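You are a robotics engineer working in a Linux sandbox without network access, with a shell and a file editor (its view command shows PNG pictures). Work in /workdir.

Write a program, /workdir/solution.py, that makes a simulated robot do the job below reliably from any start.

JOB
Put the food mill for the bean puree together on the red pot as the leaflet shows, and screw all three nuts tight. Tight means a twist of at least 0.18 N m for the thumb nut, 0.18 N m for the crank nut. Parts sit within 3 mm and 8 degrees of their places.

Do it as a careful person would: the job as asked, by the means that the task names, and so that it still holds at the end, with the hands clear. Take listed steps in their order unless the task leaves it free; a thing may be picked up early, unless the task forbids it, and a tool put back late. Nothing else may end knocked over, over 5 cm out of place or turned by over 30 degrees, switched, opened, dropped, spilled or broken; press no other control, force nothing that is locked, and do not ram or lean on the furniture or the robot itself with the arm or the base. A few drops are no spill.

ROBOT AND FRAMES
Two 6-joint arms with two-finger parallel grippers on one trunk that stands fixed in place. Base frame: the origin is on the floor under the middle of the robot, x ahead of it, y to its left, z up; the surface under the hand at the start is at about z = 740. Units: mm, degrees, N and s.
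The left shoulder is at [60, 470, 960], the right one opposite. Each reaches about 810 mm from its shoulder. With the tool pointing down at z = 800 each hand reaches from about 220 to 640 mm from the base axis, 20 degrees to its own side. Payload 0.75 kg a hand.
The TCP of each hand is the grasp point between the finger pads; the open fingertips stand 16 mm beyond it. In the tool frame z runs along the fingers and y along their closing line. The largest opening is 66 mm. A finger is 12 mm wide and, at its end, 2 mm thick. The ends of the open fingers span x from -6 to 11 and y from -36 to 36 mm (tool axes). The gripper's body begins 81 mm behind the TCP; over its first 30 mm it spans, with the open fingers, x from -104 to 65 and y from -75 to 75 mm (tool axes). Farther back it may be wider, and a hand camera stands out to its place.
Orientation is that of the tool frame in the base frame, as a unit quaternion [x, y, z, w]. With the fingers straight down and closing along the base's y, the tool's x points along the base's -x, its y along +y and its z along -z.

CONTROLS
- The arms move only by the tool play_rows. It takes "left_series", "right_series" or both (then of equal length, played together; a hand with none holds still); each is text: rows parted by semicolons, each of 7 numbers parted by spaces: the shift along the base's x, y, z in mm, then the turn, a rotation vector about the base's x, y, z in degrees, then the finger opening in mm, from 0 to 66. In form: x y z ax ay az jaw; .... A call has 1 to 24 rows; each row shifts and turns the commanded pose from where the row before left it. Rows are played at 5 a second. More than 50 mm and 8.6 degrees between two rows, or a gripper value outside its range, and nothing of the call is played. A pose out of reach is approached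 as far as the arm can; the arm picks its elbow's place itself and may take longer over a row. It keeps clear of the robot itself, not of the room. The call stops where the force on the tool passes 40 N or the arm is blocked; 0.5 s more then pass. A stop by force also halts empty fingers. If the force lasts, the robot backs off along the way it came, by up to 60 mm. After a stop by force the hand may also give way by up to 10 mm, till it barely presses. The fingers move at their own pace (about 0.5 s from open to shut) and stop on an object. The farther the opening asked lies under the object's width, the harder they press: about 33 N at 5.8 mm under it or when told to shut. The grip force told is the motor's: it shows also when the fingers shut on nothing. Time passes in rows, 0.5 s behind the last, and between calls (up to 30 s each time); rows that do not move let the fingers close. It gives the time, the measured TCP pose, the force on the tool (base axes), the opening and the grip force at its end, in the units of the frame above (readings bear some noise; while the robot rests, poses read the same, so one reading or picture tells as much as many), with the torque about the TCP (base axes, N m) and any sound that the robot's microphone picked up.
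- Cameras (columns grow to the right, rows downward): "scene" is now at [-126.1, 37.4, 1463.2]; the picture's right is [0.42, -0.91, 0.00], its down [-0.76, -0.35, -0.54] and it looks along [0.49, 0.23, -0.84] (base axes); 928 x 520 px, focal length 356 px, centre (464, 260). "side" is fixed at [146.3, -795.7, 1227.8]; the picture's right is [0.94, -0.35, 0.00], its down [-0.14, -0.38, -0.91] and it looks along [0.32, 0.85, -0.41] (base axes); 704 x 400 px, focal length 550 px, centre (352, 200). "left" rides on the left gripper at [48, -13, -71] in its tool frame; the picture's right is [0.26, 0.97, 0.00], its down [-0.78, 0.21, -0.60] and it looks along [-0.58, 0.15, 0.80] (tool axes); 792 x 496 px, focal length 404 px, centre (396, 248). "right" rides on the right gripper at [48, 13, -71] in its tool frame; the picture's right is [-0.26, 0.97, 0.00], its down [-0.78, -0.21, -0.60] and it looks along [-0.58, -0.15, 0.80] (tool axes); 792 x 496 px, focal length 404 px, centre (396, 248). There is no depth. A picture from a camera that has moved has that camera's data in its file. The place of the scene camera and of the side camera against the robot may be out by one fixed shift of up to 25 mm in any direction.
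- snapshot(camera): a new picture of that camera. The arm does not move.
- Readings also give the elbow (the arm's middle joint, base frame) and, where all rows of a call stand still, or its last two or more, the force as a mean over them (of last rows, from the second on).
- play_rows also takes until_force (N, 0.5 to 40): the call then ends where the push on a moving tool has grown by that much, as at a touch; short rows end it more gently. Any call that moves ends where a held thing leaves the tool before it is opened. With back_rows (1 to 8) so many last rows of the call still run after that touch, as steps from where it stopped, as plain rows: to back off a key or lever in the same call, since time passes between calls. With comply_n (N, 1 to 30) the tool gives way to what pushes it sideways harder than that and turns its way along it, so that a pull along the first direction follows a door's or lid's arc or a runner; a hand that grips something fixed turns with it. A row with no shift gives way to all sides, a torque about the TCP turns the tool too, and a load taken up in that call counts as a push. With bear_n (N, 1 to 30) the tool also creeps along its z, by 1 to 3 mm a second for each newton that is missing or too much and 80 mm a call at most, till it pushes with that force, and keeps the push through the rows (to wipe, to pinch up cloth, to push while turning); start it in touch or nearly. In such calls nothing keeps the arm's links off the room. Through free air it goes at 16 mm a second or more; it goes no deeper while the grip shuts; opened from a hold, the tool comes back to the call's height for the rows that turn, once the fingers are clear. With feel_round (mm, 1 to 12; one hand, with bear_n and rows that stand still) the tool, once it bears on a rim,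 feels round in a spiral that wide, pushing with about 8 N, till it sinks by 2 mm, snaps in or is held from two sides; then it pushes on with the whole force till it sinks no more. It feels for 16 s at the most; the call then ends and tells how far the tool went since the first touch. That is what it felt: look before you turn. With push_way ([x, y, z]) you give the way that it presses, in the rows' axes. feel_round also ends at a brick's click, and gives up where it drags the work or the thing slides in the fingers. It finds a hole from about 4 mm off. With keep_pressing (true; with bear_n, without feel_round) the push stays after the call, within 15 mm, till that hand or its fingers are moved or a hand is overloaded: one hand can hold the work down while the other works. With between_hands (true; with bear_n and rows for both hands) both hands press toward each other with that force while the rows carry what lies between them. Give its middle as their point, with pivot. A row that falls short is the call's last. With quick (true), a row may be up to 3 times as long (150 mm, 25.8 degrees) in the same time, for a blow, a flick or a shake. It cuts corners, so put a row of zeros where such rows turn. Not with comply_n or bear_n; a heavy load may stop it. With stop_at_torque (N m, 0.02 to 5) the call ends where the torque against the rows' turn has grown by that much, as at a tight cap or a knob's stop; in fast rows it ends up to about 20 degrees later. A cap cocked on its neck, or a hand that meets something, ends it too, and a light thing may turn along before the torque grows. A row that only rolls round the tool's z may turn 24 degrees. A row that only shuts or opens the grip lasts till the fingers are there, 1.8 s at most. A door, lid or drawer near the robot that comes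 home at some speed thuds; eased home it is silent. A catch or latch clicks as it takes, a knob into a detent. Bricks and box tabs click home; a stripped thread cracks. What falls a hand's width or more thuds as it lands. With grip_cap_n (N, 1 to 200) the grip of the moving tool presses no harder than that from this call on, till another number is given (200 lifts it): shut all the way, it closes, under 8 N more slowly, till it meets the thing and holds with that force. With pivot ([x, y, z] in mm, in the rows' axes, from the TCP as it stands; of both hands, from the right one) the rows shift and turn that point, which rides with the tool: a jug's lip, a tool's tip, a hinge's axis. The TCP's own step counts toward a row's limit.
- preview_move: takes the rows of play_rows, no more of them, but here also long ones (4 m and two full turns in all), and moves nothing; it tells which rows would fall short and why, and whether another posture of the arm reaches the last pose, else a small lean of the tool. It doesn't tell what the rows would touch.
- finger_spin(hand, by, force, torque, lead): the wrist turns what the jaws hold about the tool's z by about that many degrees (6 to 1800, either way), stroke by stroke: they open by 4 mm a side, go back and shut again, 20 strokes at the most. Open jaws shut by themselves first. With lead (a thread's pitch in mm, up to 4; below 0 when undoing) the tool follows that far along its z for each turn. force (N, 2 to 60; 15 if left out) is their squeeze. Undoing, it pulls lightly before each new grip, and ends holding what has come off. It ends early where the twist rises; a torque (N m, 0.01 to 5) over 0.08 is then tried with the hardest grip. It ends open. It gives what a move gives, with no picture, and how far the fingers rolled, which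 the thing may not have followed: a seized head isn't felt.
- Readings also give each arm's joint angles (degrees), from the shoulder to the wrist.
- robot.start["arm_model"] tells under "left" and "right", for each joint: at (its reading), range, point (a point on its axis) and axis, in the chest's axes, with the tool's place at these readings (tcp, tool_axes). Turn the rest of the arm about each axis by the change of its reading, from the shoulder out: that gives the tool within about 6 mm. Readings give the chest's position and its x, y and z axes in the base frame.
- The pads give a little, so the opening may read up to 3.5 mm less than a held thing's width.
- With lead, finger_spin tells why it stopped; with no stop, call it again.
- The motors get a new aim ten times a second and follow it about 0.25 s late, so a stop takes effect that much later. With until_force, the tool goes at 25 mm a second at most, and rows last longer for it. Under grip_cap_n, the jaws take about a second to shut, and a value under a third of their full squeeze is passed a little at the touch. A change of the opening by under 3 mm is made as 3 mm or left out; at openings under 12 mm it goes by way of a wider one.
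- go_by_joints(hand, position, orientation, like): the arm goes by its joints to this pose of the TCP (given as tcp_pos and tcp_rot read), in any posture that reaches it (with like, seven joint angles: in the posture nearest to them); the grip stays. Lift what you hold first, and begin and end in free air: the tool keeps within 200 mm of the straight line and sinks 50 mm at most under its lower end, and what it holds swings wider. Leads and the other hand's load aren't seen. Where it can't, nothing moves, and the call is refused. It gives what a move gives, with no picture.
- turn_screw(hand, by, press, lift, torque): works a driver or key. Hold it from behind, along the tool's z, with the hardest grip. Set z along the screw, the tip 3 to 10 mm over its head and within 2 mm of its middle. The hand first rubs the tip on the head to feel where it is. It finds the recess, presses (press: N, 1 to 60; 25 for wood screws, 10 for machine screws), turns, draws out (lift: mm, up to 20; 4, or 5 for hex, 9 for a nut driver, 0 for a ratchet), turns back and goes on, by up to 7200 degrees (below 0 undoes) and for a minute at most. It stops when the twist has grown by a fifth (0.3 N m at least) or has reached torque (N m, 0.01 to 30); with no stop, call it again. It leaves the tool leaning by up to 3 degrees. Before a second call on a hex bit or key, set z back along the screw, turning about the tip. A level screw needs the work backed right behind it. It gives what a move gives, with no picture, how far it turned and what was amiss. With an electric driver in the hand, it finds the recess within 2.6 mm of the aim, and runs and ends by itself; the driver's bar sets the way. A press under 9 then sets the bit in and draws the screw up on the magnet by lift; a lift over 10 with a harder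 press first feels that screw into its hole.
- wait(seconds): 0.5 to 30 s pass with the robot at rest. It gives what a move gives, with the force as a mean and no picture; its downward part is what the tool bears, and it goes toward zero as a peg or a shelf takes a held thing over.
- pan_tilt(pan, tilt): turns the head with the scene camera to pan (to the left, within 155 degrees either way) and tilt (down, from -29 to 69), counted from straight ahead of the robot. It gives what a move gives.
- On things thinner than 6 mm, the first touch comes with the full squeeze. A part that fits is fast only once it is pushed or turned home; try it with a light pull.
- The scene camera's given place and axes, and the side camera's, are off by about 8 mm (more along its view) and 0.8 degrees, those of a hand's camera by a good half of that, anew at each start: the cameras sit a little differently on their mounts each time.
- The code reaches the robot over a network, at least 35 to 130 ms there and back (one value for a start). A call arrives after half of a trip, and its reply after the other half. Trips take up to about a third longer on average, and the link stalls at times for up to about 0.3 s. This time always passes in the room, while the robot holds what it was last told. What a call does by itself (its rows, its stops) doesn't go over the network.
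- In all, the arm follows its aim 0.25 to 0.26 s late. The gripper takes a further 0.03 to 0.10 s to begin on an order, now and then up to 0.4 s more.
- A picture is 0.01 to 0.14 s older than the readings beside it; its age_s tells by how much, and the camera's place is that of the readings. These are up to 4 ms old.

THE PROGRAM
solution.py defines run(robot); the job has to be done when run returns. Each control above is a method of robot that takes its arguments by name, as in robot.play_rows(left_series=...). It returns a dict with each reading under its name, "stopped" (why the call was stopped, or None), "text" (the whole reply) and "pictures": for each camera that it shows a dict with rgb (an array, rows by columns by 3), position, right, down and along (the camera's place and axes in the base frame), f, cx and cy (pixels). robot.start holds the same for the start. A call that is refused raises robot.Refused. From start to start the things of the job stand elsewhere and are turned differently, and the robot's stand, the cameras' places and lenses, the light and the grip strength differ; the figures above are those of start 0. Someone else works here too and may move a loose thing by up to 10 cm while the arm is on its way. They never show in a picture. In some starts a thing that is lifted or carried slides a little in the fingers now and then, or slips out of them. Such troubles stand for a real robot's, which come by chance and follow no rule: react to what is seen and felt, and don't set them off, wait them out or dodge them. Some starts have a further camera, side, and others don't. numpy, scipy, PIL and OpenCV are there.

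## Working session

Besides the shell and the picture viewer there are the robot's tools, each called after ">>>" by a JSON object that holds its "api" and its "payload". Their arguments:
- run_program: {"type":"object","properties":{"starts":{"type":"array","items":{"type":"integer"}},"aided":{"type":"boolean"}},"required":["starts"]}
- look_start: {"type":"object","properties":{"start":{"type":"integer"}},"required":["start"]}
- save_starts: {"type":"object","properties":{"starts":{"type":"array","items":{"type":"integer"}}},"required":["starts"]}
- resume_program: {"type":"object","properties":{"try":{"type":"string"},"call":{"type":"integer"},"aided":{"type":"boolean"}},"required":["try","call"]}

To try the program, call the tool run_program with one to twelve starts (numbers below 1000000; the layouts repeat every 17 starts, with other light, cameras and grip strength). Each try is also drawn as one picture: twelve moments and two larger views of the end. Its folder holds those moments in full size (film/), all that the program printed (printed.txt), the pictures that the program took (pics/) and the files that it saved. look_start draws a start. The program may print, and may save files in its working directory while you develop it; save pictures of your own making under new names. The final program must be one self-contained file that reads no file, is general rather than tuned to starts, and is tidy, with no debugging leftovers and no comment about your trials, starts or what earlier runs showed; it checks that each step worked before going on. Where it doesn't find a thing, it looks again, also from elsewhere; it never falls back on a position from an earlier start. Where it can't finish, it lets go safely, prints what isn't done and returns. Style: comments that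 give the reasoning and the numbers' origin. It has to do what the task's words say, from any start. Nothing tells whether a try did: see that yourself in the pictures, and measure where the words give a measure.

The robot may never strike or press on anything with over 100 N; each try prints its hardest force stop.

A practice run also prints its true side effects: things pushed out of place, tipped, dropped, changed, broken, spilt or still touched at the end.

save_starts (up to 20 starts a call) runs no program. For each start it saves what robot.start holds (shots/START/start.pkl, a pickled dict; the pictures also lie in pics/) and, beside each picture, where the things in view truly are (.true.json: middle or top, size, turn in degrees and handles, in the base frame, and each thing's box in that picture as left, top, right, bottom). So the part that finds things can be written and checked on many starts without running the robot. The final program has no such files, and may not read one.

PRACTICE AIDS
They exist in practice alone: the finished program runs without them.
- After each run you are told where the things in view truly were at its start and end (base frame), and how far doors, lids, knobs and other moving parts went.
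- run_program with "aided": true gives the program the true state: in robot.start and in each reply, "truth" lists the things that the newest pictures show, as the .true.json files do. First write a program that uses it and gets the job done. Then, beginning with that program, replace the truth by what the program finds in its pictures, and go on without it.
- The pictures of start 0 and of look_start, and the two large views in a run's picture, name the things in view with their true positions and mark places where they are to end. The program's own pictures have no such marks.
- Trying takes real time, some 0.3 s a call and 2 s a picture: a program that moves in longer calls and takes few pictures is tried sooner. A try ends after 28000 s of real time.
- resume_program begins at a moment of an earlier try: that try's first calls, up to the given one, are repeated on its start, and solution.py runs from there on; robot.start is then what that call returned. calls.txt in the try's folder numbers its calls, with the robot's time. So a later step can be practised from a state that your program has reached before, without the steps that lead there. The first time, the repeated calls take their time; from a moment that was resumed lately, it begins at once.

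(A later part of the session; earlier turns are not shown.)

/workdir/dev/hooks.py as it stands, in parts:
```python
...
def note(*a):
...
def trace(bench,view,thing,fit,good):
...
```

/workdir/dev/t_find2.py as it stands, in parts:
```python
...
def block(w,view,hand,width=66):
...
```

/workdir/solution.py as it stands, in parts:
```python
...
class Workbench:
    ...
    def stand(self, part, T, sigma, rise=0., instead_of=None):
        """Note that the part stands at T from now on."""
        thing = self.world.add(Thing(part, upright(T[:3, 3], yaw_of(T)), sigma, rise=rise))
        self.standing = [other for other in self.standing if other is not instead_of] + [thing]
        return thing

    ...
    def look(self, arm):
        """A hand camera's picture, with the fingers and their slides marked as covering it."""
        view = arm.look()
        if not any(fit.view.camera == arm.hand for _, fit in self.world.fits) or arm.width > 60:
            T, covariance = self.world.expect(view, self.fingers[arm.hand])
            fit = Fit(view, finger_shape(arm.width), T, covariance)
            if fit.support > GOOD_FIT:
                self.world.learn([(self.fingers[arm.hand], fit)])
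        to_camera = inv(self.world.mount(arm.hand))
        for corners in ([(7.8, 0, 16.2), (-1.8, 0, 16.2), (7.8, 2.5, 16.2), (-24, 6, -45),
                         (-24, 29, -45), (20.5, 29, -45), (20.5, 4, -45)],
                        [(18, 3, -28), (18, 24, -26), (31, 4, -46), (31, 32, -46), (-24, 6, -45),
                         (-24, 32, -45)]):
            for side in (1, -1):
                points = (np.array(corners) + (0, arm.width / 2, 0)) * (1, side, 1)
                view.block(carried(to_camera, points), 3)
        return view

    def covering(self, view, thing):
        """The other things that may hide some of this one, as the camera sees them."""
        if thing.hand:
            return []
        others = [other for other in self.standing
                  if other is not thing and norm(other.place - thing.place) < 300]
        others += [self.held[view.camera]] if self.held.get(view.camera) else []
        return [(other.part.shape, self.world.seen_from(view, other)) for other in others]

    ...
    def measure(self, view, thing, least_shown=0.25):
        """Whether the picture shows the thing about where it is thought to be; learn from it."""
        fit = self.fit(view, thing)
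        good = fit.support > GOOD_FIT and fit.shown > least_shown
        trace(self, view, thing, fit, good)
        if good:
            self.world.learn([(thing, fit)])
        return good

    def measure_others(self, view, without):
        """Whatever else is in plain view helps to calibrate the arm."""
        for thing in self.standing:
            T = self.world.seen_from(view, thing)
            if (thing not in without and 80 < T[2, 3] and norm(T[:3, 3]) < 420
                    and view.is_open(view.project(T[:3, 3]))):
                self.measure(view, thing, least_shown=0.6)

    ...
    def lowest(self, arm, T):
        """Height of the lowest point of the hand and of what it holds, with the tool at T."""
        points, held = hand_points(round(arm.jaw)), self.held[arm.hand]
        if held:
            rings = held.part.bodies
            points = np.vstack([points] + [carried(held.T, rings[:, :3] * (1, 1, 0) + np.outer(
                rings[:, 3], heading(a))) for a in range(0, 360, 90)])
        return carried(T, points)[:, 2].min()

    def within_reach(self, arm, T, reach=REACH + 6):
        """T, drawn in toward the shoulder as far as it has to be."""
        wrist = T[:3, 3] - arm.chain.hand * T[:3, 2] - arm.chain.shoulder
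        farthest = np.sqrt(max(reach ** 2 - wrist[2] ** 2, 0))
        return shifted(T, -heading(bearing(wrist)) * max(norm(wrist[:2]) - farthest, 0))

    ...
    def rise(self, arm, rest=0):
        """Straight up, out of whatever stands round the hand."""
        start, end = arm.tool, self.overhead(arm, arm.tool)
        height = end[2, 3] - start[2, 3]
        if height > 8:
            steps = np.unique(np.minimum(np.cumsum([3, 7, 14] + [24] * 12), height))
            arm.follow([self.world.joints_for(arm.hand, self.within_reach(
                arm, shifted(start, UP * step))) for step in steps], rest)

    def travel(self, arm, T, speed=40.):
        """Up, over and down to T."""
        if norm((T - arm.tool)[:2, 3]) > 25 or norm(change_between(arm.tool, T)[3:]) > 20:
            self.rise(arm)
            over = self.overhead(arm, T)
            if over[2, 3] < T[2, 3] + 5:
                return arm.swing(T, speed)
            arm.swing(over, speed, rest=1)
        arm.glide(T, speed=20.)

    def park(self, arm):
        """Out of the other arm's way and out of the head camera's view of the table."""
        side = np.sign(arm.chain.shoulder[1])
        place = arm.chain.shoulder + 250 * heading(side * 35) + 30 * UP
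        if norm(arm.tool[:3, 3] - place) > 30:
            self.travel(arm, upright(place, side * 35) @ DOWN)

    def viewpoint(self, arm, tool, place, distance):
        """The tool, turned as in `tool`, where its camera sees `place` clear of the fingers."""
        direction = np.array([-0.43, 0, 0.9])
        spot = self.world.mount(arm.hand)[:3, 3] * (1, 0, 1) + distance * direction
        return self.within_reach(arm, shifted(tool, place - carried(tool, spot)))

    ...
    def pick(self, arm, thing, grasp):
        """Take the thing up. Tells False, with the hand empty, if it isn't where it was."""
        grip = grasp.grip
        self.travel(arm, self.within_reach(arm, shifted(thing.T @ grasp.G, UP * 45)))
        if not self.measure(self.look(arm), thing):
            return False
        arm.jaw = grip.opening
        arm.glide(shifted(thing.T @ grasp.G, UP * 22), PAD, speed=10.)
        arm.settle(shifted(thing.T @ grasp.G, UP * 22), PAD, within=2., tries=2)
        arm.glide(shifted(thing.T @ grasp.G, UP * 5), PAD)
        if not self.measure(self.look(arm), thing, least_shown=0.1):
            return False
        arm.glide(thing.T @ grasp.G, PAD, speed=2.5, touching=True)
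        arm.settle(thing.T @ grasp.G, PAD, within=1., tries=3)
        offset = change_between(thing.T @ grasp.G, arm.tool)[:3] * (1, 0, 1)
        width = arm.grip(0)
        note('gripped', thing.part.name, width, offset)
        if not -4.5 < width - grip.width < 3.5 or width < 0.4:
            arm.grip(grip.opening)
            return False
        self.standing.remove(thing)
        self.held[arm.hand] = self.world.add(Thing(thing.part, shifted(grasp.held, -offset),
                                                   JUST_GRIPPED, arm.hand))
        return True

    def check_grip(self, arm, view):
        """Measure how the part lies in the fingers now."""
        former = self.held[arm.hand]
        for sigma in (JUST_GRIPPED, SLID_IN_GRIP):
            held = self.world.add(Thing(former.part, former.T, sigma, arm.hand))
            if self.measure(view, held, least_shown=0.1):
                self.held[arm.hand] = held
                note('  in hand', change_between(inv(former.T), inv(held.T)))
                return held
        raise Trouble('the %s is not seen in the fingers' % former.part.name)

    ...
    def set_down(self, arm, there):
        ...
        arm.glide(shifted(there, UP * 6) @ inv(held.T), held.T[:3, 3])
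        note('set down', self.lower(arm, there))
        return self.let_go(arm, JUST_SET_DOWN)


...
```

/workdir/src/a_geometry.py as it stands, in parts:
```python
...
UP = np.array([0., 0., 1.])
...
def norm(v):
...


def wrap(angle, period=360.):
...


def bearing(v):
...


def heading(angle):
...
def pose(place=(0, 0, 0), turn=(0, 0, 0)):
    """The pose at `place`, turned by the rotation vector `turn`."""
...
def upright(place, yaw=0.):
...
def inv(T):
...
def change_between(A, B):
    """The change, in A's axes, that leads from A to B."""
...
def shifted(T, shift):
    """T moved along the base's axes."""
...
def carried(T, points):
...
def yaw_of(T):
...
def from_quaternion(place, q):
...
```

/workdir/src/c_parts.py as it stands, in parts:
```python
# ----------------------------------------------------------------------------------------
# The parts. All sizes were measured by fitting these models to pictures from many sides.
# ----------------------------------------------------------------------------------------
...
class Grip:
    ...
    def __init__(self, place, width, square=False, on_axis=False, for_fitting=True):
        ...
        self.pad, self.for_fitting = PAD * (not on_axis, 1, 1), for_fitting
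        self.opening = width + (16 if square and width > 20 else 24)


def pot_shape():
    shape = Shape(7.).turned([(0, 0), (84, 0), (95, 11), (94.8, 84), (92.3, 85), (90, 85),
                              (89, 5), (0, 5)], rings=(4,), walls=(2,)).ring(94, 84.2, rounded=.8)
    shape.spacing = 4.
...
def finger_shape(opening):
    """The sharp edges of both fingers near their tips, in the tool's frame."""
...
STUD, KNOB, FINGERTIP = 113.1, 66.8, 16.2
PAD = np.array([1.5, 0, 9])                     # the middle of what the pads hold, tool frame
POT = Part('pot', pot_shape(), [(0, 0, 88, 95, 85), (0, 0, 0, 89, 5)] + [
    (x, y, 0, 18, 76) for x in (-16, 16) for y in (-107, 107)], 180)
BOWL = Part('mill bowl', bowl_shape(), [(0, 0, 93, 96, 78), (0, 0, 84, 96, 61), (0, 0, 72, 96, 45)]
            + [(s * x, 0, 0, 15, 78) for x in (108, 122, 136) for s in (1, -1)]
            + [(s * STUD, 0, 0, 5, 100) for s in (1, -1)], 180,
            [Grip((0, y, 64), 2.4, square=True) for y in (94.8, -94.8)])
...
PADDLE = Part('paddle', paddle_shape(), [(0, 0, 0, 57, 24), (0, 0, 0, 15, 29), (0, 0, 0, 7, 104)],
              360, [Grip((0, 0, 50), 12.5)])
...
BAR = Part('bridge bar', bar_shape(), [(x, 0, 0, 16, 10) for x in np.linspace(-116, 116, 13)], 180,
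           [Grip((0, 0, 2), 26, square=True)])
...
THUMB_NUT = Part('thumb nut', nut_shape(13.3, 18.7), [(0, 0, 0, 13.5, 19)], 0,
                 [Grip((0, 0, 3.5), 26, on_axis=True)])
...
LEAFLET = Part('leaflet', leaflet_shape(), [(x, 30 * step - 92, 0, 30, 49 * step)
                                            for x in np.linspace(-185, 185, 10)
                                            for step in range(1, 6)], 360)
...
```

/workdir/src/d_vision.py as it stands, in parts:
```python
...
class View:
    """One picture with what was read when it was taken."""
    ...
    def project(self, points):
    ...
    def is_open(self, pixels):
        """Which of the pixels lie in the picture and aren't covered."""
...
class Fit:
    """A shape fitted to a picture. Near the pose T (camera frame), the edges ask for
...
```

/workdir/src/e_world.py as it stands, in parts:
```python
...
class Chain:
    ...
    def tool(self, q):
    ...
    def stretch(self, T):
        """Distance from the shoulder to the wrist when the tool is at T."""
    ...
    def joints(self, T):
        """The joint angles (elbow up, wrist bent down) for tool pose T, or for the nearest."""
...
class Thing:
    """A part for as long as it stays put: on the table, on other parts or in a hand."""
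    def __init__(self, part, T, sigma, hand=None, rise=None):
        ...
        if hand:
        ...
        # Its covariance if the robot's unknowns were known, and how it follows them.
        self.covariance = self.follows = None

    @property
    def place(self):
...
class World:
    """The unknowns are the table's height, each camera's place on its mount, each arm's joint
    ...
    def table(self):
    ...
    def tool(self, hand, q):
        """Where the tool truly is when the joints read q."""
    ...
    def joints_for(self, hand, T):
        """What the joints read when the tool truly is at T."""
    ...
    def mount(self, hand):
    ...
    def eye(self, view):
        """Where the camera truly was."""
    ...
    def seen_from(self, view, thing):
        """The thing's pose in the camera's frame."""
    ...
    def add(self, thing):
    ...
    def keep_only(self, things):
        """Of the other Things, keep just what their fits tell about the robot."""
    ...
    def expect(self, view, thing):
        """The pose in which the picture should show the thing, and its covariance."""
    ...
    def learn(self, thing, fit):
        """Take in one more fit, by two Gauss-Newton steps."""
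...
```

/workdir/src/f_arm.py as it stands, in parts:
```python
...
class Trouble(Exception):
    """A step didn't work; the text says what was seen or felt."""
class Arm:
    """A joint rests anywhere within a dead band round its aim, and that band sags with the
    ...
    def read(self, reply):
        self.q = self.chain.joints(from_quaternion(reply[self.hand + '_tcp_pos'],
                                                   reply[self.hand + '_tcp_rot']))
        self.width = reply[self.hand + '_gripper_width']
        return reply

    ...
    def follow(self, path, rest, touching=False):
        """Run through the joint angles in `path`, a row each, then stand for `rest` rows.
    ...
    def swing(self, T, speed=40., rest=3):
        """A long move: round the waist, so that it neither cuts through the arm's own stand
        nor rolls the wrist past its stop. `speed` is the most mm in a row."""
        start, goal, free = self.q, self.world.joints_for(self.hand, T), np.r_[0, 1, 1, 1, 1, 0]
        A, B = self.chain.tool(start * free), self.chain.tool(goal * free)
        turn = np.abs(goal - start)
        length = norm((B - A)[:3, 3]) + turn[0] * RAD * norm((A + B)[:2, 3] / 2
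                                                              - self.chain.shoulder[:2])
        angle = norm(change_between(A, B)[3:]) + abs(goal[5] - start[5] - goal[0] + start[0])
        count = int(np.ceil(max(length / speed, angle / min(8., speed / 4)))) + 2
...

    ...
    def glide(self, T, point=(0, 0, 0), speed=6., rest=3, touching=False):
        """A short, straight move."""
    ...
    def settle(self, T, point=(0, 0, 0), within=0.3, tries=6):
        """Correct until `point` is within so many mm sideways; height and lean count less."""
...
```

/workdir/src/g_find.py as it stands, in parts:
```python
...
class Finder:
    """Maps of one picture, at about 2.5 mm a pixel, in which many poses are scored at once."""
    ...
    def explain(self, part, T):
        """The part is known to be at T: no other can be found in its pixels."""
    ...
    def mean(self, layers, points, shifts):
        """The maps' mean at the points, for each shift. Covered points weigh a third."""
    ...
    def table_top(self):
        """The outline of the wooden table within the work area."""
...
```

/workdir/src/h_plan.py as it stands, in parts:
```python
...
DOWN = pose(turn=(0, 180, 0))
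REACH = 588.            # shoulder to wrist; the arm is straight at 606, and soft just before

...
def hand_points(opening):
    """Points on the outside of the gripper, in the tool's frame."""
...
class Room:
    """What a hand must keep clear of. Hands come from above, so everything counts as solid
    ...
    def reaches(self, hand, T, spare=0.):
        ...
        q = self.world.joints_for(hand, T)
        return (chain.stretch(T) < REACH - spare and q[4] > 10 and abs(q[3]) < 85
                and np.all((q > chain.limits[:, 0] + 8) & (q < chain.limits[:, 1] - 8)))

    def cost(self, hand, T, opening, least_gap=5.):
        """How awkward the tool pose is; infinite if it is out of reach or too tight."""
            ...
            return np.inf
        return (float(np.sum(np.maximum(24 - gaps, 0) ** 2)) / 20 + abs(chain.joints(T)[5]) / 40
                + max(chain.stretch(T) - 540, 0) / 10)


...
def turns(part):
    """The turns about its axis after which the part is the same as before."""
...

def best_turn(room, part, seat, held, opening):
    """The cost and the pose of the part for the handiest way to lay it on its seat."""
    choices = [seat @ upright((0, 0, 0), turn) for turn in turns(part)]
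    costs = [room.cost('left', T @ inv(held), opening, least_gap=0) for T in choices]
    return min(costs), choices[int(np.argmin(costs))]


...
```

```bash
cd /workdir && python - <<'EOF'
p='src/f_arm.py'; s=open(p).read()
s=s.replace('''        self.q = self.chain.joints(from_quaternion(reply[self.hand + '_tcp_pos'],
                                                   reply[self.hand + '_tcp_rot']))
        self.width = reply[self.hand + '_gripper_width']
''','''        T = from_quaternion(reply[self.hand + '_tcp_pos'], reply[self.hand + '_tcp_rot'])
        self.q, self.width = self.chain.joints(T), reply[self.hand + '_gripper_width']
        self.twist = -float(T[:3, 2] @ reply[self.hand + '_ft_torque'])     # what the hand exerts
''')
s=s.replace('''        start, goal, free = self.q, self.world.joints_for(self.hand, T), np.r_[0, 1, 1, 1, 1, 0]
        A, B = self.chain.tool(start * free), self.chain.tool(goal * free)
        turn = np.abs(goal - start)
''','''        start, goal, free = self.q, self.world.joints_for(self.hand, T), np.r_[0, 1, 1, 1, 1, 0]
        A, B = self.chain.tool(start * free), self.chain.tool(goal * free)
        turn = np.abs(goal - start)
        if turn[3] > 40:                        # a straight path might straighten the wrist
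            free = 0 * free
''')
open(p,'w').write(s)

p='src/h_plan.py'; s=open(p).read()
s=s.replace("q[4] > 10 and abs(q[3]) < 85","q[4] > 14 and abs(q[3]) < 140")
s=s.replace('''        return (float(np.sum(np.maximum(24 - gaps, 0) ** 2)) / 20 + abs(chain.joints(T)[5]) / 40
                + max(chain.stretch(T) - 540, 0) / 10)''','''        q = chain.joints(T)
        return (float(np.sum(np.maximum(24 - gaps, 0) ** 2)) / 20 + (abs(q[3]) + abs(q[5])) / 40
                + max(25 - q[4], 0) / 2 + max(chain.stretch(T) - 540, 0) / 10)''')
s=s.replace('''def best_turn(room, part, seat, held, opening):
    """The cost and the pose of the part for the handiest way to lay it on its seat."""
    choices = [seat @ upright((0, 0, 0), turn) for turn in turns(part)]
    costs = [room.cost('left', T @ inv(held), opening, least_gap=0) for T in choices]
    return min(costs), choices[int(np.argmin(costs))]
''','''def best_turn(room, part, seat, held, opening, rolls=(-180, 180)):
    """The cost and the pose of the part for the handiest way to lay it on its seat, with the
    wrist's roll within the given range."""
    chain, choices = room.world.chains['left'], []
    for turn in turns(part):
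        T = seat @ upright((0, 0, 0), turn)
        handy = rolls[0] < chain.sense * chain.joints(T @ inv(held))[5] < rolls[1]
        choices.append((room.cost('left', T @ inv(held), opening, 0) if handy else np.inf, T))
    return min(choices, key=lambda choice: choice[0])


def fork_round_knob(room, crank):
    """The cost and the pose for the right hand to reach in from the side, its camera on top
    and its fingers either side of the crank's knob. The left hand needs the room above."""
    knob, choices = carried(crank, (KNOB, 0, 37)), []
    for aside in range(-45, 46, 5):
        for pitch in (15, 20):
            R = (upright((0, 0, 0), yaw_of(crank) + 180 + aside) @ pose(turn=(0, 90 + pitch, 0))
                 @ upright((0, 0, 0), 180))
            T = shifted(R, knob - carried(R, FORK))
            choices.append((room.cost('right', T, 30, 2) + abs(aside) / 6 + pitch / 5, T))
    return min(choices, key=lambda choice: choice[0])
''')
s=s.replace('''REACH = 588. ''','''FORK = np.array([3., 0, 7])     # where the knob lies between the fingers, in the tool's frame
REACH = 588. ''')
open(p,'w').write(s)
EOF
cat > src/i_hands.py <<'EOF'


# ----------------------------------------------------------------------------------------
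# Looking at things, finding them, picking them up and setting them down.
# ----------------------------------------------------------------------------------------

# How well a pose is known before a picture is taken: mm along x, y, z, then degrees.
JUST_FOUND = (30, 30, .2, .1, .1, 7)
JUST_SET_DOWN = (2.5, 2.5, .2, .1, .1, 4)
JUST_GRIPPED = (1.2, .3, .8, .7, 2, 1)
SLID_IN_GRIP = (4, .6, 4, 2, 7, 4)
GOOD_FIT = 0.42         # share of an outline on edges; a true fit has 0.5 to 0.9
GOOD_FIND = 0.12        # that share times the Finder's score; a true find has 0.15 to 0.7


class Workbench:
    def __init__(self, robot):
        self.robot, self.world = robot, World(robot.start)
        self.left, self.right = (Arm(robot, self.world, hand) for hand in ('left', 'right'))
        self.standing = []                      # the Things on the table and in the mill
        self.mill = []                          # of these, the pot and what is on it, in order
        self.held = {'left': None, 'right': None}
        self.fingers = {hand: self.world.add(Thing(None, np.eye(4), [.1] * 6, hand))
                        for hand in self.held}
        self.table_top = None

    def room(self, *without):
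        return Room(self.world, [thing for thing in self.standing if thing not in without])

    def loose(self, part):
        return [thing for thing in self.standing if thing.part is part and thing not in self.mill]

    def stand(self, part, T, sigma, rise=0., instead_of=None):
        """Note that the part stands at T from now on."""
        thing = self.world.add(Thing(part, upright(T[:3, 3], yaw_of(T)), sigma, rise=rise))
        self.standing = [other for other in self.standing if other is not instead_of] + [thing]
        self.mill = [thing if other is instead_of else other for other in self.mill]
        return thing

    # --- pictures ---

    def look(self, arm):
        """A hand camera's picture, with the fingers and their slides marked as covering it."""
        view, fingers = arm.look(), self.fingers[arm.hand]
        self.world.keep_only([*self.standing, *self.held.values(), *self.fingers.values()])
        if arm.width > 60 and len(fingers.fits) < 6:            # they tell where the camera sits
            fit = Fit(view, finger_shape(arm.width), *self.world.expect(view, fingers))
            if fit.support > GOOD_FIT:
                self.world.learn(fingers, fit)
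        to_camera = inv(self.world.mount(arm.hand))
        for corners in ([(7.8, 0, 16.2), (-1.8, 0, 16.2), (7.8, 2.5, 16.2), (-24, 6, -45),
                         (-24, 29, -45), (20.5, 29, -45), (20.5, 4, -45)],
                        [(18, 3, -28), (18, 24, -26), (31, 4, -46), (31, 32, -46), (-24, 6, -45),
                         (-24, 32, -45)]):
            for side in (1, -1):
                points = (np.array(corners) + (0, arm.width / 2, 0)) * (1, side, 1)
                view.block(carried(to_camera, points), 3)
        return view

    def covering(self, view, thing):
        """The other things that may hide some of this one, as the camera sees them."""
        if thing.hand:
            return []
        others = [other for other in self.standing
                  if other is not thing and norm(other.place - thing.place) < 300]
        others += [self.held[view.camera]] if self.held.get(view.camera) else []
        return [(other.part.shape, self.world.seen_from(view, other)) for other in others]

    def measure(self, view, thing, least_shown=0.25):
        """Whether the picture shows the thing about where it is thought to be; learn from it."""
        fit = Fit(view, thing.part.shape, *self.world.expect(view, thing),
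                  self.covering(view, thing))
        good = fit.support > GOOD_FIT and fit.shown > least_shown
        trace(self, view, thing, fit, good)
        if good:
            self.world.learn(thing, fit)
        return good

    def measure_others(self, view, without):
        """Whatever else is in plain view helps to calibrate the arm."""
        for thing in self.standing:
            T = self.world.seen_from(view, thing)
            if (thing is not without and thing not in self.mill[2:] and thing.part is not LEAFLET
                    and not thing.covered and 80 < T[2, 3] and norm(T[:3, 3]) < 420
                    and view.is_open(view.project(T[:3, 3]))):
                self.measure(view, thing, least_shown=0.6)

    def finder(self, view, without=None):
        finder = Finder(self.world, view)
        for thing in self.standing:
            if thing is not without:
                finder.explain(thing.part, thing.T)
        return finder

    def locate(self, view, finder, part, area, former=None):
        """Search the area for the part and tell its Thing, or None. That is the `former` one
        if it hasn't moved; otherwise the former is struck off."""
        best, most = None, GOOD_FIND
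        self.standing = [thing for thing in self.standing if thing is not former]
        for score, T in finder.search(part, area, None if part is LEAFLET else self.table_top):
            # Only small features tell how these two are turned, so every turn is fitted.
            for turn in range(0, part.period if part in (POT, PADDLE) else 1, 20):
                if score > most:
                    guess = self.world.add(Thing(part, T @ upright((0, 0, 0), turn), JUST_FOUND, rise=0.))
                    seen, covariance = self.world.expect(view, guess)
                    covariance[:2] = covariance[:, :2] = 0
                    covariance[[0, 1], [0, 1]] = 3. ** 2
                    fit = Fit(view, part.shape, seen, covariance, self.covering(view, guess))
                    self.world.things.remove(guess)
                    worth = score * fit.support * min(1.5 * fit.shown, 1)
                    if fit.support > GOOD_FIT + .08 and worth > most:
                        best, most = (guess, fit), worth
        if best is None:
            return None
        guess, fit = best
        if former:
            seen, covariance = self.world.expect(view, former)
            off = yaw_of(inv(seen) @ fit.T)
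            again = fit.T @ upright((0, 0, 0), wrap(off, part.period or 1e-3) - off)
            change = change_between(seen, again)
            if change @ np.linalg.solve(covariance + np.eye(6), change) < 30:
                self.standing.append(former)
                fit = Fit(view, part.shape, again, np.minimum(np.diag(np.diag(covariance)), 1.),
                          self.covering(view, former))
                trace(self, view, former, fit, True)
                self.world.learn(former, fit)
                return former
        thing = self.stand(part, guess.T, JUST_FOUND, instead_of=former)
        trace(self, view, thing, fit, True)
        self.world.learn(thing, fit)
        note('found', part.name, 'worth', most, thing.place, yaw_of(thing.T), former and former.place)
        return thing

    def missing(self):
        known = [thing.part for thing in [*self.standing, *self.held.values()] if thing]
        return [part for part in MARKS
                for _ in range((2 if part is THUMB_NUT else 1) - known.count(part))]

    def find_missing(self, view):
        if not self.missing():
            return
        finder = self.finder(view)
        for part in self.missing():
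            thing = self.locate(view, finder, part, WORK_AREA + (part is LEAFLET) * np.c_[[400, 120], [0, 0]])
            if thing:
                finder.explain(part, thing.T)

    def survey(self):
        """With both arms out of the way, the head camera sees the whole table. Check that the
        loose things are still where they were, and search for those that aren't."""
        self.park(self.left)
        self.park(self.right)
        if self.table_top is None:
            self.robot.pan_tilt(pan=14, tilt=52)                # at the middle of the work area
        view = View('scene', self.robot.snapshot(camera='scene')['pictures']['scene'])
        self.table_top = Finder(self.world, view).table_top()
        for thing in list(self.standing):
            if thing not in self.mill and thing.part is not LEAFLET:
                fit = Fit(view, thing.part.shape, *self.world.expect(view, thing),
                          self.covering(view, thing))
                if fit.shown > .6 and fit.support < GOOD_FIT:
                    note('gone', thing.part.name, fit.support, thing.place)
                    self.standing.remove(thing)
                elif not thing.fits and fit.support > GOOD_FIT:
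                    self.world.learn(thing, fit)
        self.find_missing(view)

    def sweep(self, part):
        """Search with the hands' cameras, which see what is hidden from the head."""
        for arm, other in ((self.left, self.right), (self.right, self.left)):
            self.park(other)
            inward = -np.sign(arm.chain.shoulder[1])
            for radius, angle in ((230, 55), (230, 25), (230, -5), (400, 0), (400, 28), (400, 55)):
                place = arm.chain.shoulder + radius * heading(inward * angle) + 80 * UP
                self.travel(arm, upright(place, inward * angle) @ pose(turn=(0, 15, 0)) @ DOWN)
                self.find_missing(self.look(arm))
                if part not in self.missing():
                    return

    def require(self, part, head_first=True):
        """Make sure that the part's place is known."""
        for search in (self.survey, lambda: self.sweep(part))[::1 if head_first else -1]:
            if not self.loose(part):
                search()
        if not self.loose(part):
            raise Trouble('the %s is not found standing on the table' % part.name)

    # --- moves ---

    def lowest(self, arm, T):
        """Height of the lowest point of the hand and of what it holds, with the tool at T."""
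        points, held = hand_points(round(arm.jaw)), self.held[arm.hand]
        if held:
            rings = held.part.bodies
            points = np.vstack([points] + [carried(held.T, rings[:, :3] * (1, 1, 0) + np.outer(
                rings[:, 3], heading(a))) for a in range(0, 360, 90)])
        return carried(T, points)[:, 2].min()

    def within_reach(self, arm, T, reach=REACH + 6):
        """T, drawn in toward the shoulder as far as it has to be."""
        wrist = T[:3, 3] - arm.chain.hand * T[:3, 2] - arm.chain.shoulder
        farthest = np.sqrt(max(reach ** 2 - wrist[2] ** 2, 0))
        return shifted(T, -heading(bearing(wrist)) * max(norm(wrist[:2]) - farthest, 0))

    def overhead(self, arm, T):
        """T, raised till hand and load pass over every part; the tallest stands 104 mm high."""
        top = max([self.world.table + 104] + [thing.place[2] + thing.part.height
                                              for thing in self.mill])
        return self.within_reach(arm, shifted(T, UP * max(top + 22 - self.lowest(arm, T), 0)))

    def rise(self, arm, rest=0):
        """Straight up, out of whatever stands round the hand."""
        start, end = arm.tool, self.overhead(arm, arm.tool)
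        height = end[2, 3] - start[2, 3]
        if height > 8:
            steps = np.unique(np.minimum(np.cumsum([3, 7, 14] + [24] * 12), height))
            arm.follow([self.world.joints_for(arm.hand, self.within_reach(
                arm, shifted(start, UP * step))) for step in steps], rest)

    def travel(self, arm, T, speed=40.):
        """Up, over and down to T."""
        if norm((T - arm.tool)[:2, 3]) > 25 or norm(change_between(arm.tool, T)[3:]) > 20:
            self.rise(arm)
            over = self.overhead(arm, T)
            if over[2, 3] < T[2, 3] + 5:
                return arm.swing(T, speed)
            arm.swing(over, speed, rest=1)
        arm.glide(T, speed=20.)

    def park(self, arm):
        """Out of the other arm's way and out of the head camera's view of the table."""
        side = np.sign(arm.chain.shoulder[1])
        place = arm.chain.shoulder + 250 * heading(side * 35) + 30 * UP
        if norm(arm.tool[:3, 3] - place) > 30:
            self.travel(arm, upright(place, side * 35) @ DOWN)

    def viewpoint(self, arm, tool, place, distance):
        """The tool, turned as in `tool`, where its camera sees `place` clear of the fingers."""
        direction = np.array([-0.43, 0, 0.9])
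        spot = self.world.mount(arm.hand)[:3, 3] * (1, 0, 1) + distance * direction
        return self.overhead(arm, shifted(tool, place - carried(tool, spot)))

    # --- picking up and setting down ---

    def inspect(self, arm, thing, tool):
        """Look at the thing from above with the tool turned as in `tool`. Tell its Thing, which
        is a new one if it has been moved, or None if it isn't near."""
        part = thing.part
        middle = carried(thing.T, np.r_[part.bodies[:, :2].mean(0), part.height / 2])
        self.park(self.right if arm is self.left else self.left)
        self.travel(arm, self.viewpoint(arm, tool, middle, 310 if part in (POT, BOWL, BAR) else 240))
        view = self.look(arm)
        # Someone may have moved it by up to 100 mm.
        area = thing.place[:2] + np.array([[-125], [125]])
        thing = self.locate(view, self.finder(view, thing), part, area, thing)
        if thing:
            self.measure_others(view, thing)
        return thing

    def close_in(self, arm, thing, grasp):
        """Bring the fingers round the thing and shut them. Tells the tool's offset from the
        grasp, or None, with the hand open, if the thing isn't there."""
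        grip = grasp.grip
        self.travel(arm, self.within_reach(arm, shifted(thing.T @ grasp.G, UP * 45)))
        if not self.measure(self.look(arm), thing, least_shown=0.15):
            return None
        arm.jaw = grip.opening
        arm.glide(shifted(thing.T @ grasp.G, UP * 22), PAD, speed=10.)
        arm.settle(shifted(thing.T @ grasp.G, UP * 22), PAD, within=2., tries=2)
        arm.glide(shifted(thing.T @ grasp.G, UP * 5), PAD)
        if not self.measure(self.look(arm), thing, least_shown=0.1):
            return None
        arm.glide(thing.T @ grasp.G, PAD, speed=2.5, touching=True)
        arm.settle(thing.T @ grasp.G, PAD, within=1.2, tries=2)
        offset = change_between(thing.T @ grasp.G, arm.tool)[:3] * (1, 0, 1)
        arm.grip(0)
        note('gripped', thing.part.name, arm.width, offset)
        if grip.agrees(arm.width):
            return offset
        arm.grip(grip.opening)
        return None

    def pick(self, arm, thing, grasp):
        """Take the thing up. Tells False, with the hand empty, if it isn't where it was."""
        offset = self.close_in(arm, thing, grasp)
        if offset is None:
            self.rise(arm)
            arm.jaw = arm.OPEN
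            return False
        self.standing.remove(thing)
        self.held[arm.hand] = self.world.add(Thing(thing.part, shifted(grasp.held, -offset),
                                                   JUST_GRIPPED, arm.hand))
        self.rise(arm, rest=2)
        self.check_grip(arm, self.look(arm))
        return True

    def check_grip(self, arm, view):
        """Measure how the part lies in the fingers now."""
        former = self.held[arm.hand]
        if any(grip.agrees(arm.width) for grip in former.part.grips):
            for sigma in (JUST_GRIPPED, SLID_IN_GRIP):
                held = self.world.add(Thing(former.part, former.T, sigma, arm.hand))
                if self.measure(view, held, least_shown=0.1):
                    self.held[arm.hand] = held
                    note('  in hand', change_between(inv(former.T), inv(held.T)))
                    return held
        raise Trouble('the %s is not seen in the fingers' % former.part.name)

    def let_go(self, arm, sigma, rise=0.):
        held = self.held[arm.hand]
        T = arm.tool @ held.T
        arm.grip(arm.width + 18)
        self.held[arm.hand] = None
        thing = self.stand(held.part, T, sigma, rise)
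        self.rise(arm)
        arm.jaw = arm.OPEN
        return thing

    def set_down(self, arm, there):
        """Put the held part on the table, pressing a little so that it surely stands."""
        self.travel(arm, shifted(there, UP * 20) @ inv(self.held[arm.hand].T), speed=30.)
        held = self.check_grip(arm, self.look(arm)).T
        arm.glide(shifted(there, UP * 6) @ inv(held), held[:3, 3])
        arm.glide(shifted(there, UP * -3.5) @ inv(held), held[:3, 3], speed=2., touching=True)
        note('set down', (arm.tool @ held - there)[2, 3])
        return self.let_go(arm, JUST_SET_DOWN)
EOF
python - <<'EOF'
p='/workdir/src/c_parts.py'; s=open(p).read()
s=s.replace('''        self.opening = width + (16 if square and width > 20 else 24)
''','''        self.opening = width + (16 if square and width > 20 else 24)

    def agrees(self, width):
        """Whether the shut fingers read this grip's width; the pads give by up to 3.5 mm."""
        return max(self.width - 4.5, 0.8) < width < self.width + 3.5
''')
open(p,'w').write(s)
p='/workdir/src/e_world.py'; s=open(p).read()
s=s.replace('''        self.covariance = self.follows = None
''','''        self.covariance = self.follows = None
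        self.covered = False                    # by other parts, so that pictures can't tell of it
''')
open(p,'w').write(s)
EOF
```

```text
(no output)
```

```bash
cd /workdir && ls -la src dev && wc -l src/*.py && cat build.py
```

```text
dev:
total 104
drwxr-xr-x 2 agent agent 4096 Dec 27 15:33 .
drwxr-xr-x 9 agent agent 4096 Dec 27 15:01 ..
-rw-r--r-- 1 agent agent 3215 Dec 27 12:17 base0.py
-rw-r--r-- 1 agent agent 2397 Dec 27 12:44 dims.json
-rw-r--r-- 1 agent agent 4666 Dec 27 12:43 dims.py
-rw-r--r-- 1 agent agent 2091 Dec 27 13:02 fit0.py
-rw-r--r-- 1 agent agent 2998 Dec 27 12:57 fitdims.py
-rw-r--r-- 1 agent agent  830 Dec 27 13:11 fs.py
-rw-r--r-- 1 agent agent 4493 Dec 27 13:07 hooks.py
-rw-r--r-- 1 agent agent  638 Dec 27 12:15 kin0.py
-rw-r--r-- 1 agent agent  686 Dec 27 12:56 layouts.py
-rw-r--r-- 1 agent agent 1404 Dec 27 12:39 lib.py
-rw-r--r-- 1 agent agent  649 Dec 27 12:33 lm.py
-rw-r--r-- 1 agent agent  622 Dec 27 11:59 mont.py
-rw-r--r-- 1 agent agent 1299 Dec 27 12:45 servo.py
-rw-r--r-- 1 agent agent 3909 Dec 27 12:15 sievecal.py
-rw-r--r-- 1 agent agent 1808 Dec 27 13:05 sim.py
-rw-r--r-- 1 agent agent  231 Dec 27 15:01 surv.py
-rw-r--r-- 1 agent agent 3733 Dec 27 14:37 t1.py
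-rw-r--r-- 1 agent agent 1995 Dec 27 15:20 t_find.py
-rw-r--r-- 1 agent agent 1829 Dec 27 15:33 t_find2.py
-rw-r--r-- 1 agent agent  460 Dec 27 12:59 t_prev.py
-rw-r--r-- 1 agent agent 1004 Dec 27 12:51 t_servo.py
-rw-r--r-- 1 agent agent  853 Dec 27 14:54 t_survey.py

src:
total 116
drwxr-xr-x 2 agent agent  4096 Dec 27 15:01 .
drwxr-xr-x 9 agent agent  4096 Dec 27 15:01 ..
-rw-r--r-- 1 agent agent  2538 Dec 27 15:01 a_geometry.py
-rw-r--r-- 1 agent agent  5224 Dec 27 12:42 b_shapes.py
-rw-r--r-- 1 agent agent  7674 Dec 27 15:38 c_parts.py
-rw-r--r-- 1 agent agent  9152 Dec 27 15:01 d_vision.py
-rw-r--r-- 1 agent agent 11812 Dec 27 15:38 e_world.py
-rw-r--r-- 1 agent agent  8414 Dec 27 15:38 f_arm.py
-rw-r--r-- 1 agent agent  9017 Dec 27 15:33 g_find.py
-rw-r--r-- 1 agent agent  8792 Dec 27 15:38 h_plan.py
-rw-r--r-- 1 agent agent 16630 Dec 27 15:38 i_hands.py
-rw-r--r-- 1 agent agent  7972 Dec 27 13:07 j_mill.py
  102 src/a_geometry.py
  103 src/b_shapes.py
  158 src/c_parts.py
  173 src/d_vision.py
  233 src/e_world.py
  168 src/f_arm.py
  161 src/g_find.py
  182 src/h_plan.py
  326 src/i_hands.py
  158 src/j_mill.py
 1764 total
import sys,glob
# build.py [extra files...]: concatenates src/ (and development extras) into solution.py
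files=sorted(glob.glob('/workdir/src/[0a-z]_*.py'))+sys.argv[1:]
open('/workdir/solution.py','w').write(''.join(open(f).read() for f in files))
compile(open('/workdir/solution.py').read(),'solution.py','exec')
```

```bash
cd /workdir && cat src/0*.py src/a_*.py src/b_*.py
```

```text
import copy
import functools

import cv2
import numpy as np

RAD = np.pi / 180
UP = np.array([0., 0., 1.])


# ----------------------------------------------------------------------------------------
# Geometry. Poses are 4x4 matrices in mm; a small change of pose is a 6-vector (mm, degrees).
# ----------------------------------------------------------------------------------------

def norm(v):
    return float(np.linalg.norm(v))


def wrap(angle, period=360.):
    return (angle + period / 2) % period - period / 2


def bearing(v):
    return float(np.degrees(np.arctan2(v[1], v[0])))


def heading(angle):
    return np.array([np.cos(angle * RAD), np.sin(angle * RAD), 0.])


def circle(radius, z, count=8):
    return np.array([radius * heading(360 * i / count) + z * UP for i in range(count)])


def ramp(value, zero_at, one_at):
    return np.clip((value - zero_at) / (one_at - zero_at), 0, 1)


def pose(place=(0, 0, 0), turn=(0, 0, 0)):
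    """The pose at `place`, turned by the rotation vector `turn`."""
    T = np.eye(4)
    T[:3, :3] = cv2.Rodrigues(np.asarray(turn, float) * RAD)[0]
    T[:3, 3] = place
    return T


def upright(place, yaw=0.):
    return pose(place, (0, 0, yaw))


def inv(T):
    out = np.eye(4)
    out[:3, :3] = T[:3, :3].T
    out[:3, 3] = -T[:3, :3].T @ T[:3, 3]
    return out


def rotvec(R):
    """Rotation vector of a rotation matrix, exact also for tiny angles."""
    axis = np.array([R[2, 1] - R[1, 2], R[0, 2] - R[2, 0], R[1, 0] - R[0, 1]]) / 2
    sine, cosine = norm(axis), (np.trace(R) - 1) / 2
    if cosine < -0.9:
        return cv2.Rodrigues(np.ascontiguousarray(R))[0].ravel() / RAD
    return axis / max(sine, 1e-12) * np.arctan2(sine, cosine) / RAD


def nudged(T, change):
    """T after a change given in its own axes."""
    return T @ pose(change[:3], change[3:])


def change_between(A, B):
    """The change, in A's axes, that leads from A to B."""
    D = inv(A) @ B
    return np.r_[D[:3, 3], rotvec(D[:3, :3])]


def blend(A, B, share):
    return nudged(A, share * change_between(A, B))


def shifted(T, shift):
    """T moved along the base's axes."""
    return pose(shift) @ T


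def carried(T, points):
    return np.asarray(points, float) @ T[:3, :3].T + T[:3, 3]


def yaw_of(T):
    return bearing(T[:3, 0])


def lean_of(T):
    return float(np.degrees(np.arccos(np.clip(T[2, 2], -1, 1))))


def from_quaternion(place, q):
    q = np.asarray(q, float)
    sine = max(norm(q[:3]), 1e-12)
    return pose(place, q[:3] / sine * 2 * np.arctan2(sine, q[3]) / RAD)


# ----------------------------------------------------------------------------------------
# Models of the parts: their visible edges, and the surfaces that hide edges.
# ----------------------------------------------------------------------------------------

class Shape:
    """A part in its own frame: z up from its underside, on its axis or main hole."""

    def __init__(self, spacing):
        self.spacing = spacing                  # mm between the sampled edge points
        self.points, self.tangents, self.radii = np.zeros((0, 3)), np.zeros((0, 3)), np.zeros(0)
        self.walls, self.cones, self.blocks = [], [], []

    def curve(self, points, rounded=0.):
        """A sharp edge along the points, or the axis of a tube or fillet of radius `rounded`."""
        points = np.asarray(points, float)
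        for side in ((1, -1) if rounded else (0,)):
            self.points = np.vstack([self.points, (points[1:] + points[:-1]) / 2])
            self.tangents = np.vstack([self.tangents, np.diff(points, axis=0)])
            self.radii = np.r_[self.radii, np.full(len(points) - 1, side * rounded)]
        return self

    def steps(self, length, least=2):
        return max(least, int(round(length / self.spacing))) + 1

    def line(self, a, b, rounded=0.):
        return self.curve(np.linspace(a, b, self.steps(round(norm(np.subtract(a, b))))), rounded)

    def ring(self, radius, z, x=0., rounded=0.):
        angle = np.linspace(0, 2 * np.pi, self.steps(6.3 * round(radius), 14))
        radius = radius / np.cos(angle[1] / 2)  # the chords' middles then lie on the circle
        return self.curve(np.c_[x + radius * np.cos(angle), radius * np.sin(angle), z + 0 * angle],
                          rounded)

    def frame(self, x0, x1, half, z, rounded=0.):
        corners = [(x0, -half, z), (x1, -half, z), (x1, half, z), (x0, half, z)]
        for i in range(4):
            self.line(corners[i - 1], corners[i], rounded)
        return self

    def turned(self, profile, rings=(), walls=(), x=0.):
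        """A surface of revolution through the (radius, z) points of `profile`. Of these,
        `rings` make a circular edge, and the stretches that start at `walls` an outline."""
        for i, (a, b) in enumerate(zip(profile, profile[1:])):
            self.cones.append((x, *a, *b))
            if i in walls:
                self.walls.append(self.cones[-1])
        for i in rings:
            self.ring(*profile[i], x)
        return self

    def block(self, x0, x1, half, z0, z1):
        self.blocks.append(np.array([[x0, -half, z0], [x1, half, z1]], float))
        return self

    def edges(self, eye):
        """Points and directions of all edges and of the outlines as seen from `eye`."""
        aside = np.cross(self.tangents, eye - self.points)
        aside *= (self.radii / (np.linalg.norm(aside, axis=1) + 1e-9))[:, None]
        points, tangents = [self.points + aside], [self.tangents]
        for x, r0, z0, r1, z1 in self.walls:
            slope = (r1 - r0) / (z1 - z0)
            offset = eye[:2] - (x, 0)
            cosine = (r0 + slope * (eye[2] - z0)) / max(norm(offset), 1e-6)
            if abs(cosine) >= 1:
                continue
            share = np.linspace(0.1, 0.9, self.steps(round(abs(z1 - z0)), 4))[:, None]
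            for side in (1, -1):
                out = heading(bearing(offset) + side * np.arccos(cosine) / RAD)
                a, b = r0 * out + (x, 0, z0), r1 * out + (x, 0, z1)
                points.append(a + share * (b - a))
                tangents.append(0 * share + (b - a))
        tangents = np.vstack(tangents)
        return np.vstack(points), tangents / np.linalg.norm(tangents, axis=1)[:, None]

    def hides(self, points, eye):
        """Which of the points (in this frame) lie behind one of the surfaces."""
        ray = eye - points
        length = np.linalg.norm(ray, axis=1)
        start = 0.8 / length                    # a surface doesn't hide its own edge
        hidden = np.zeros(len(points), bool)
        with np.errstate(divide='ignore', invalid='ignore'):
            for x, r0, z0, r1, z1 in self.cones:
                p = points[:, :2] - (x, 0)
                if abs(z1 - z0) < 1e-6:
                    t = (z0 - points[:, 2]) / ray[:, 2]
                    r = np.linalg.norm(p + t[:, None] * ray[:, :2], axis=1)
                    hidden |= (t > start) & (t < 1) & (r > min(r0, r1)) & (r < max(r0, r1))
                    continue
                slope = (r1 - r0) / (z1 - z0)
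                r, dr = r0 + slope * (points[:, 2] - z0), slope * ray[:, 2]
                a = (ray[:, :2] ** 2).sum(1) - dr ** 2
                b = (p * ray[:, :2]).sum(1) - r * dr
                root = np.sqrt(b * b - a * ((p ** 2).sum(1) - r ** 2))
                for t in ((root - b) / a, (-root - b) / a):
                    z = points[:, 2] + t * ray[:, 2]
                    hidden |= (t > start) & (t < 1) & (z > min(z0, z1)) & (z < max(z0, z1))
            for box in self.blocks:
                t = (box[:, None] - points) / ray
                enter, leave = t.min(0).max(1), t.max(0).min(1)
                hidden |= (leave > np.maximum(enter, 0) + start) & (enter < 1)
        return hiddencat: 'src/0*.py': No such file or directory
```

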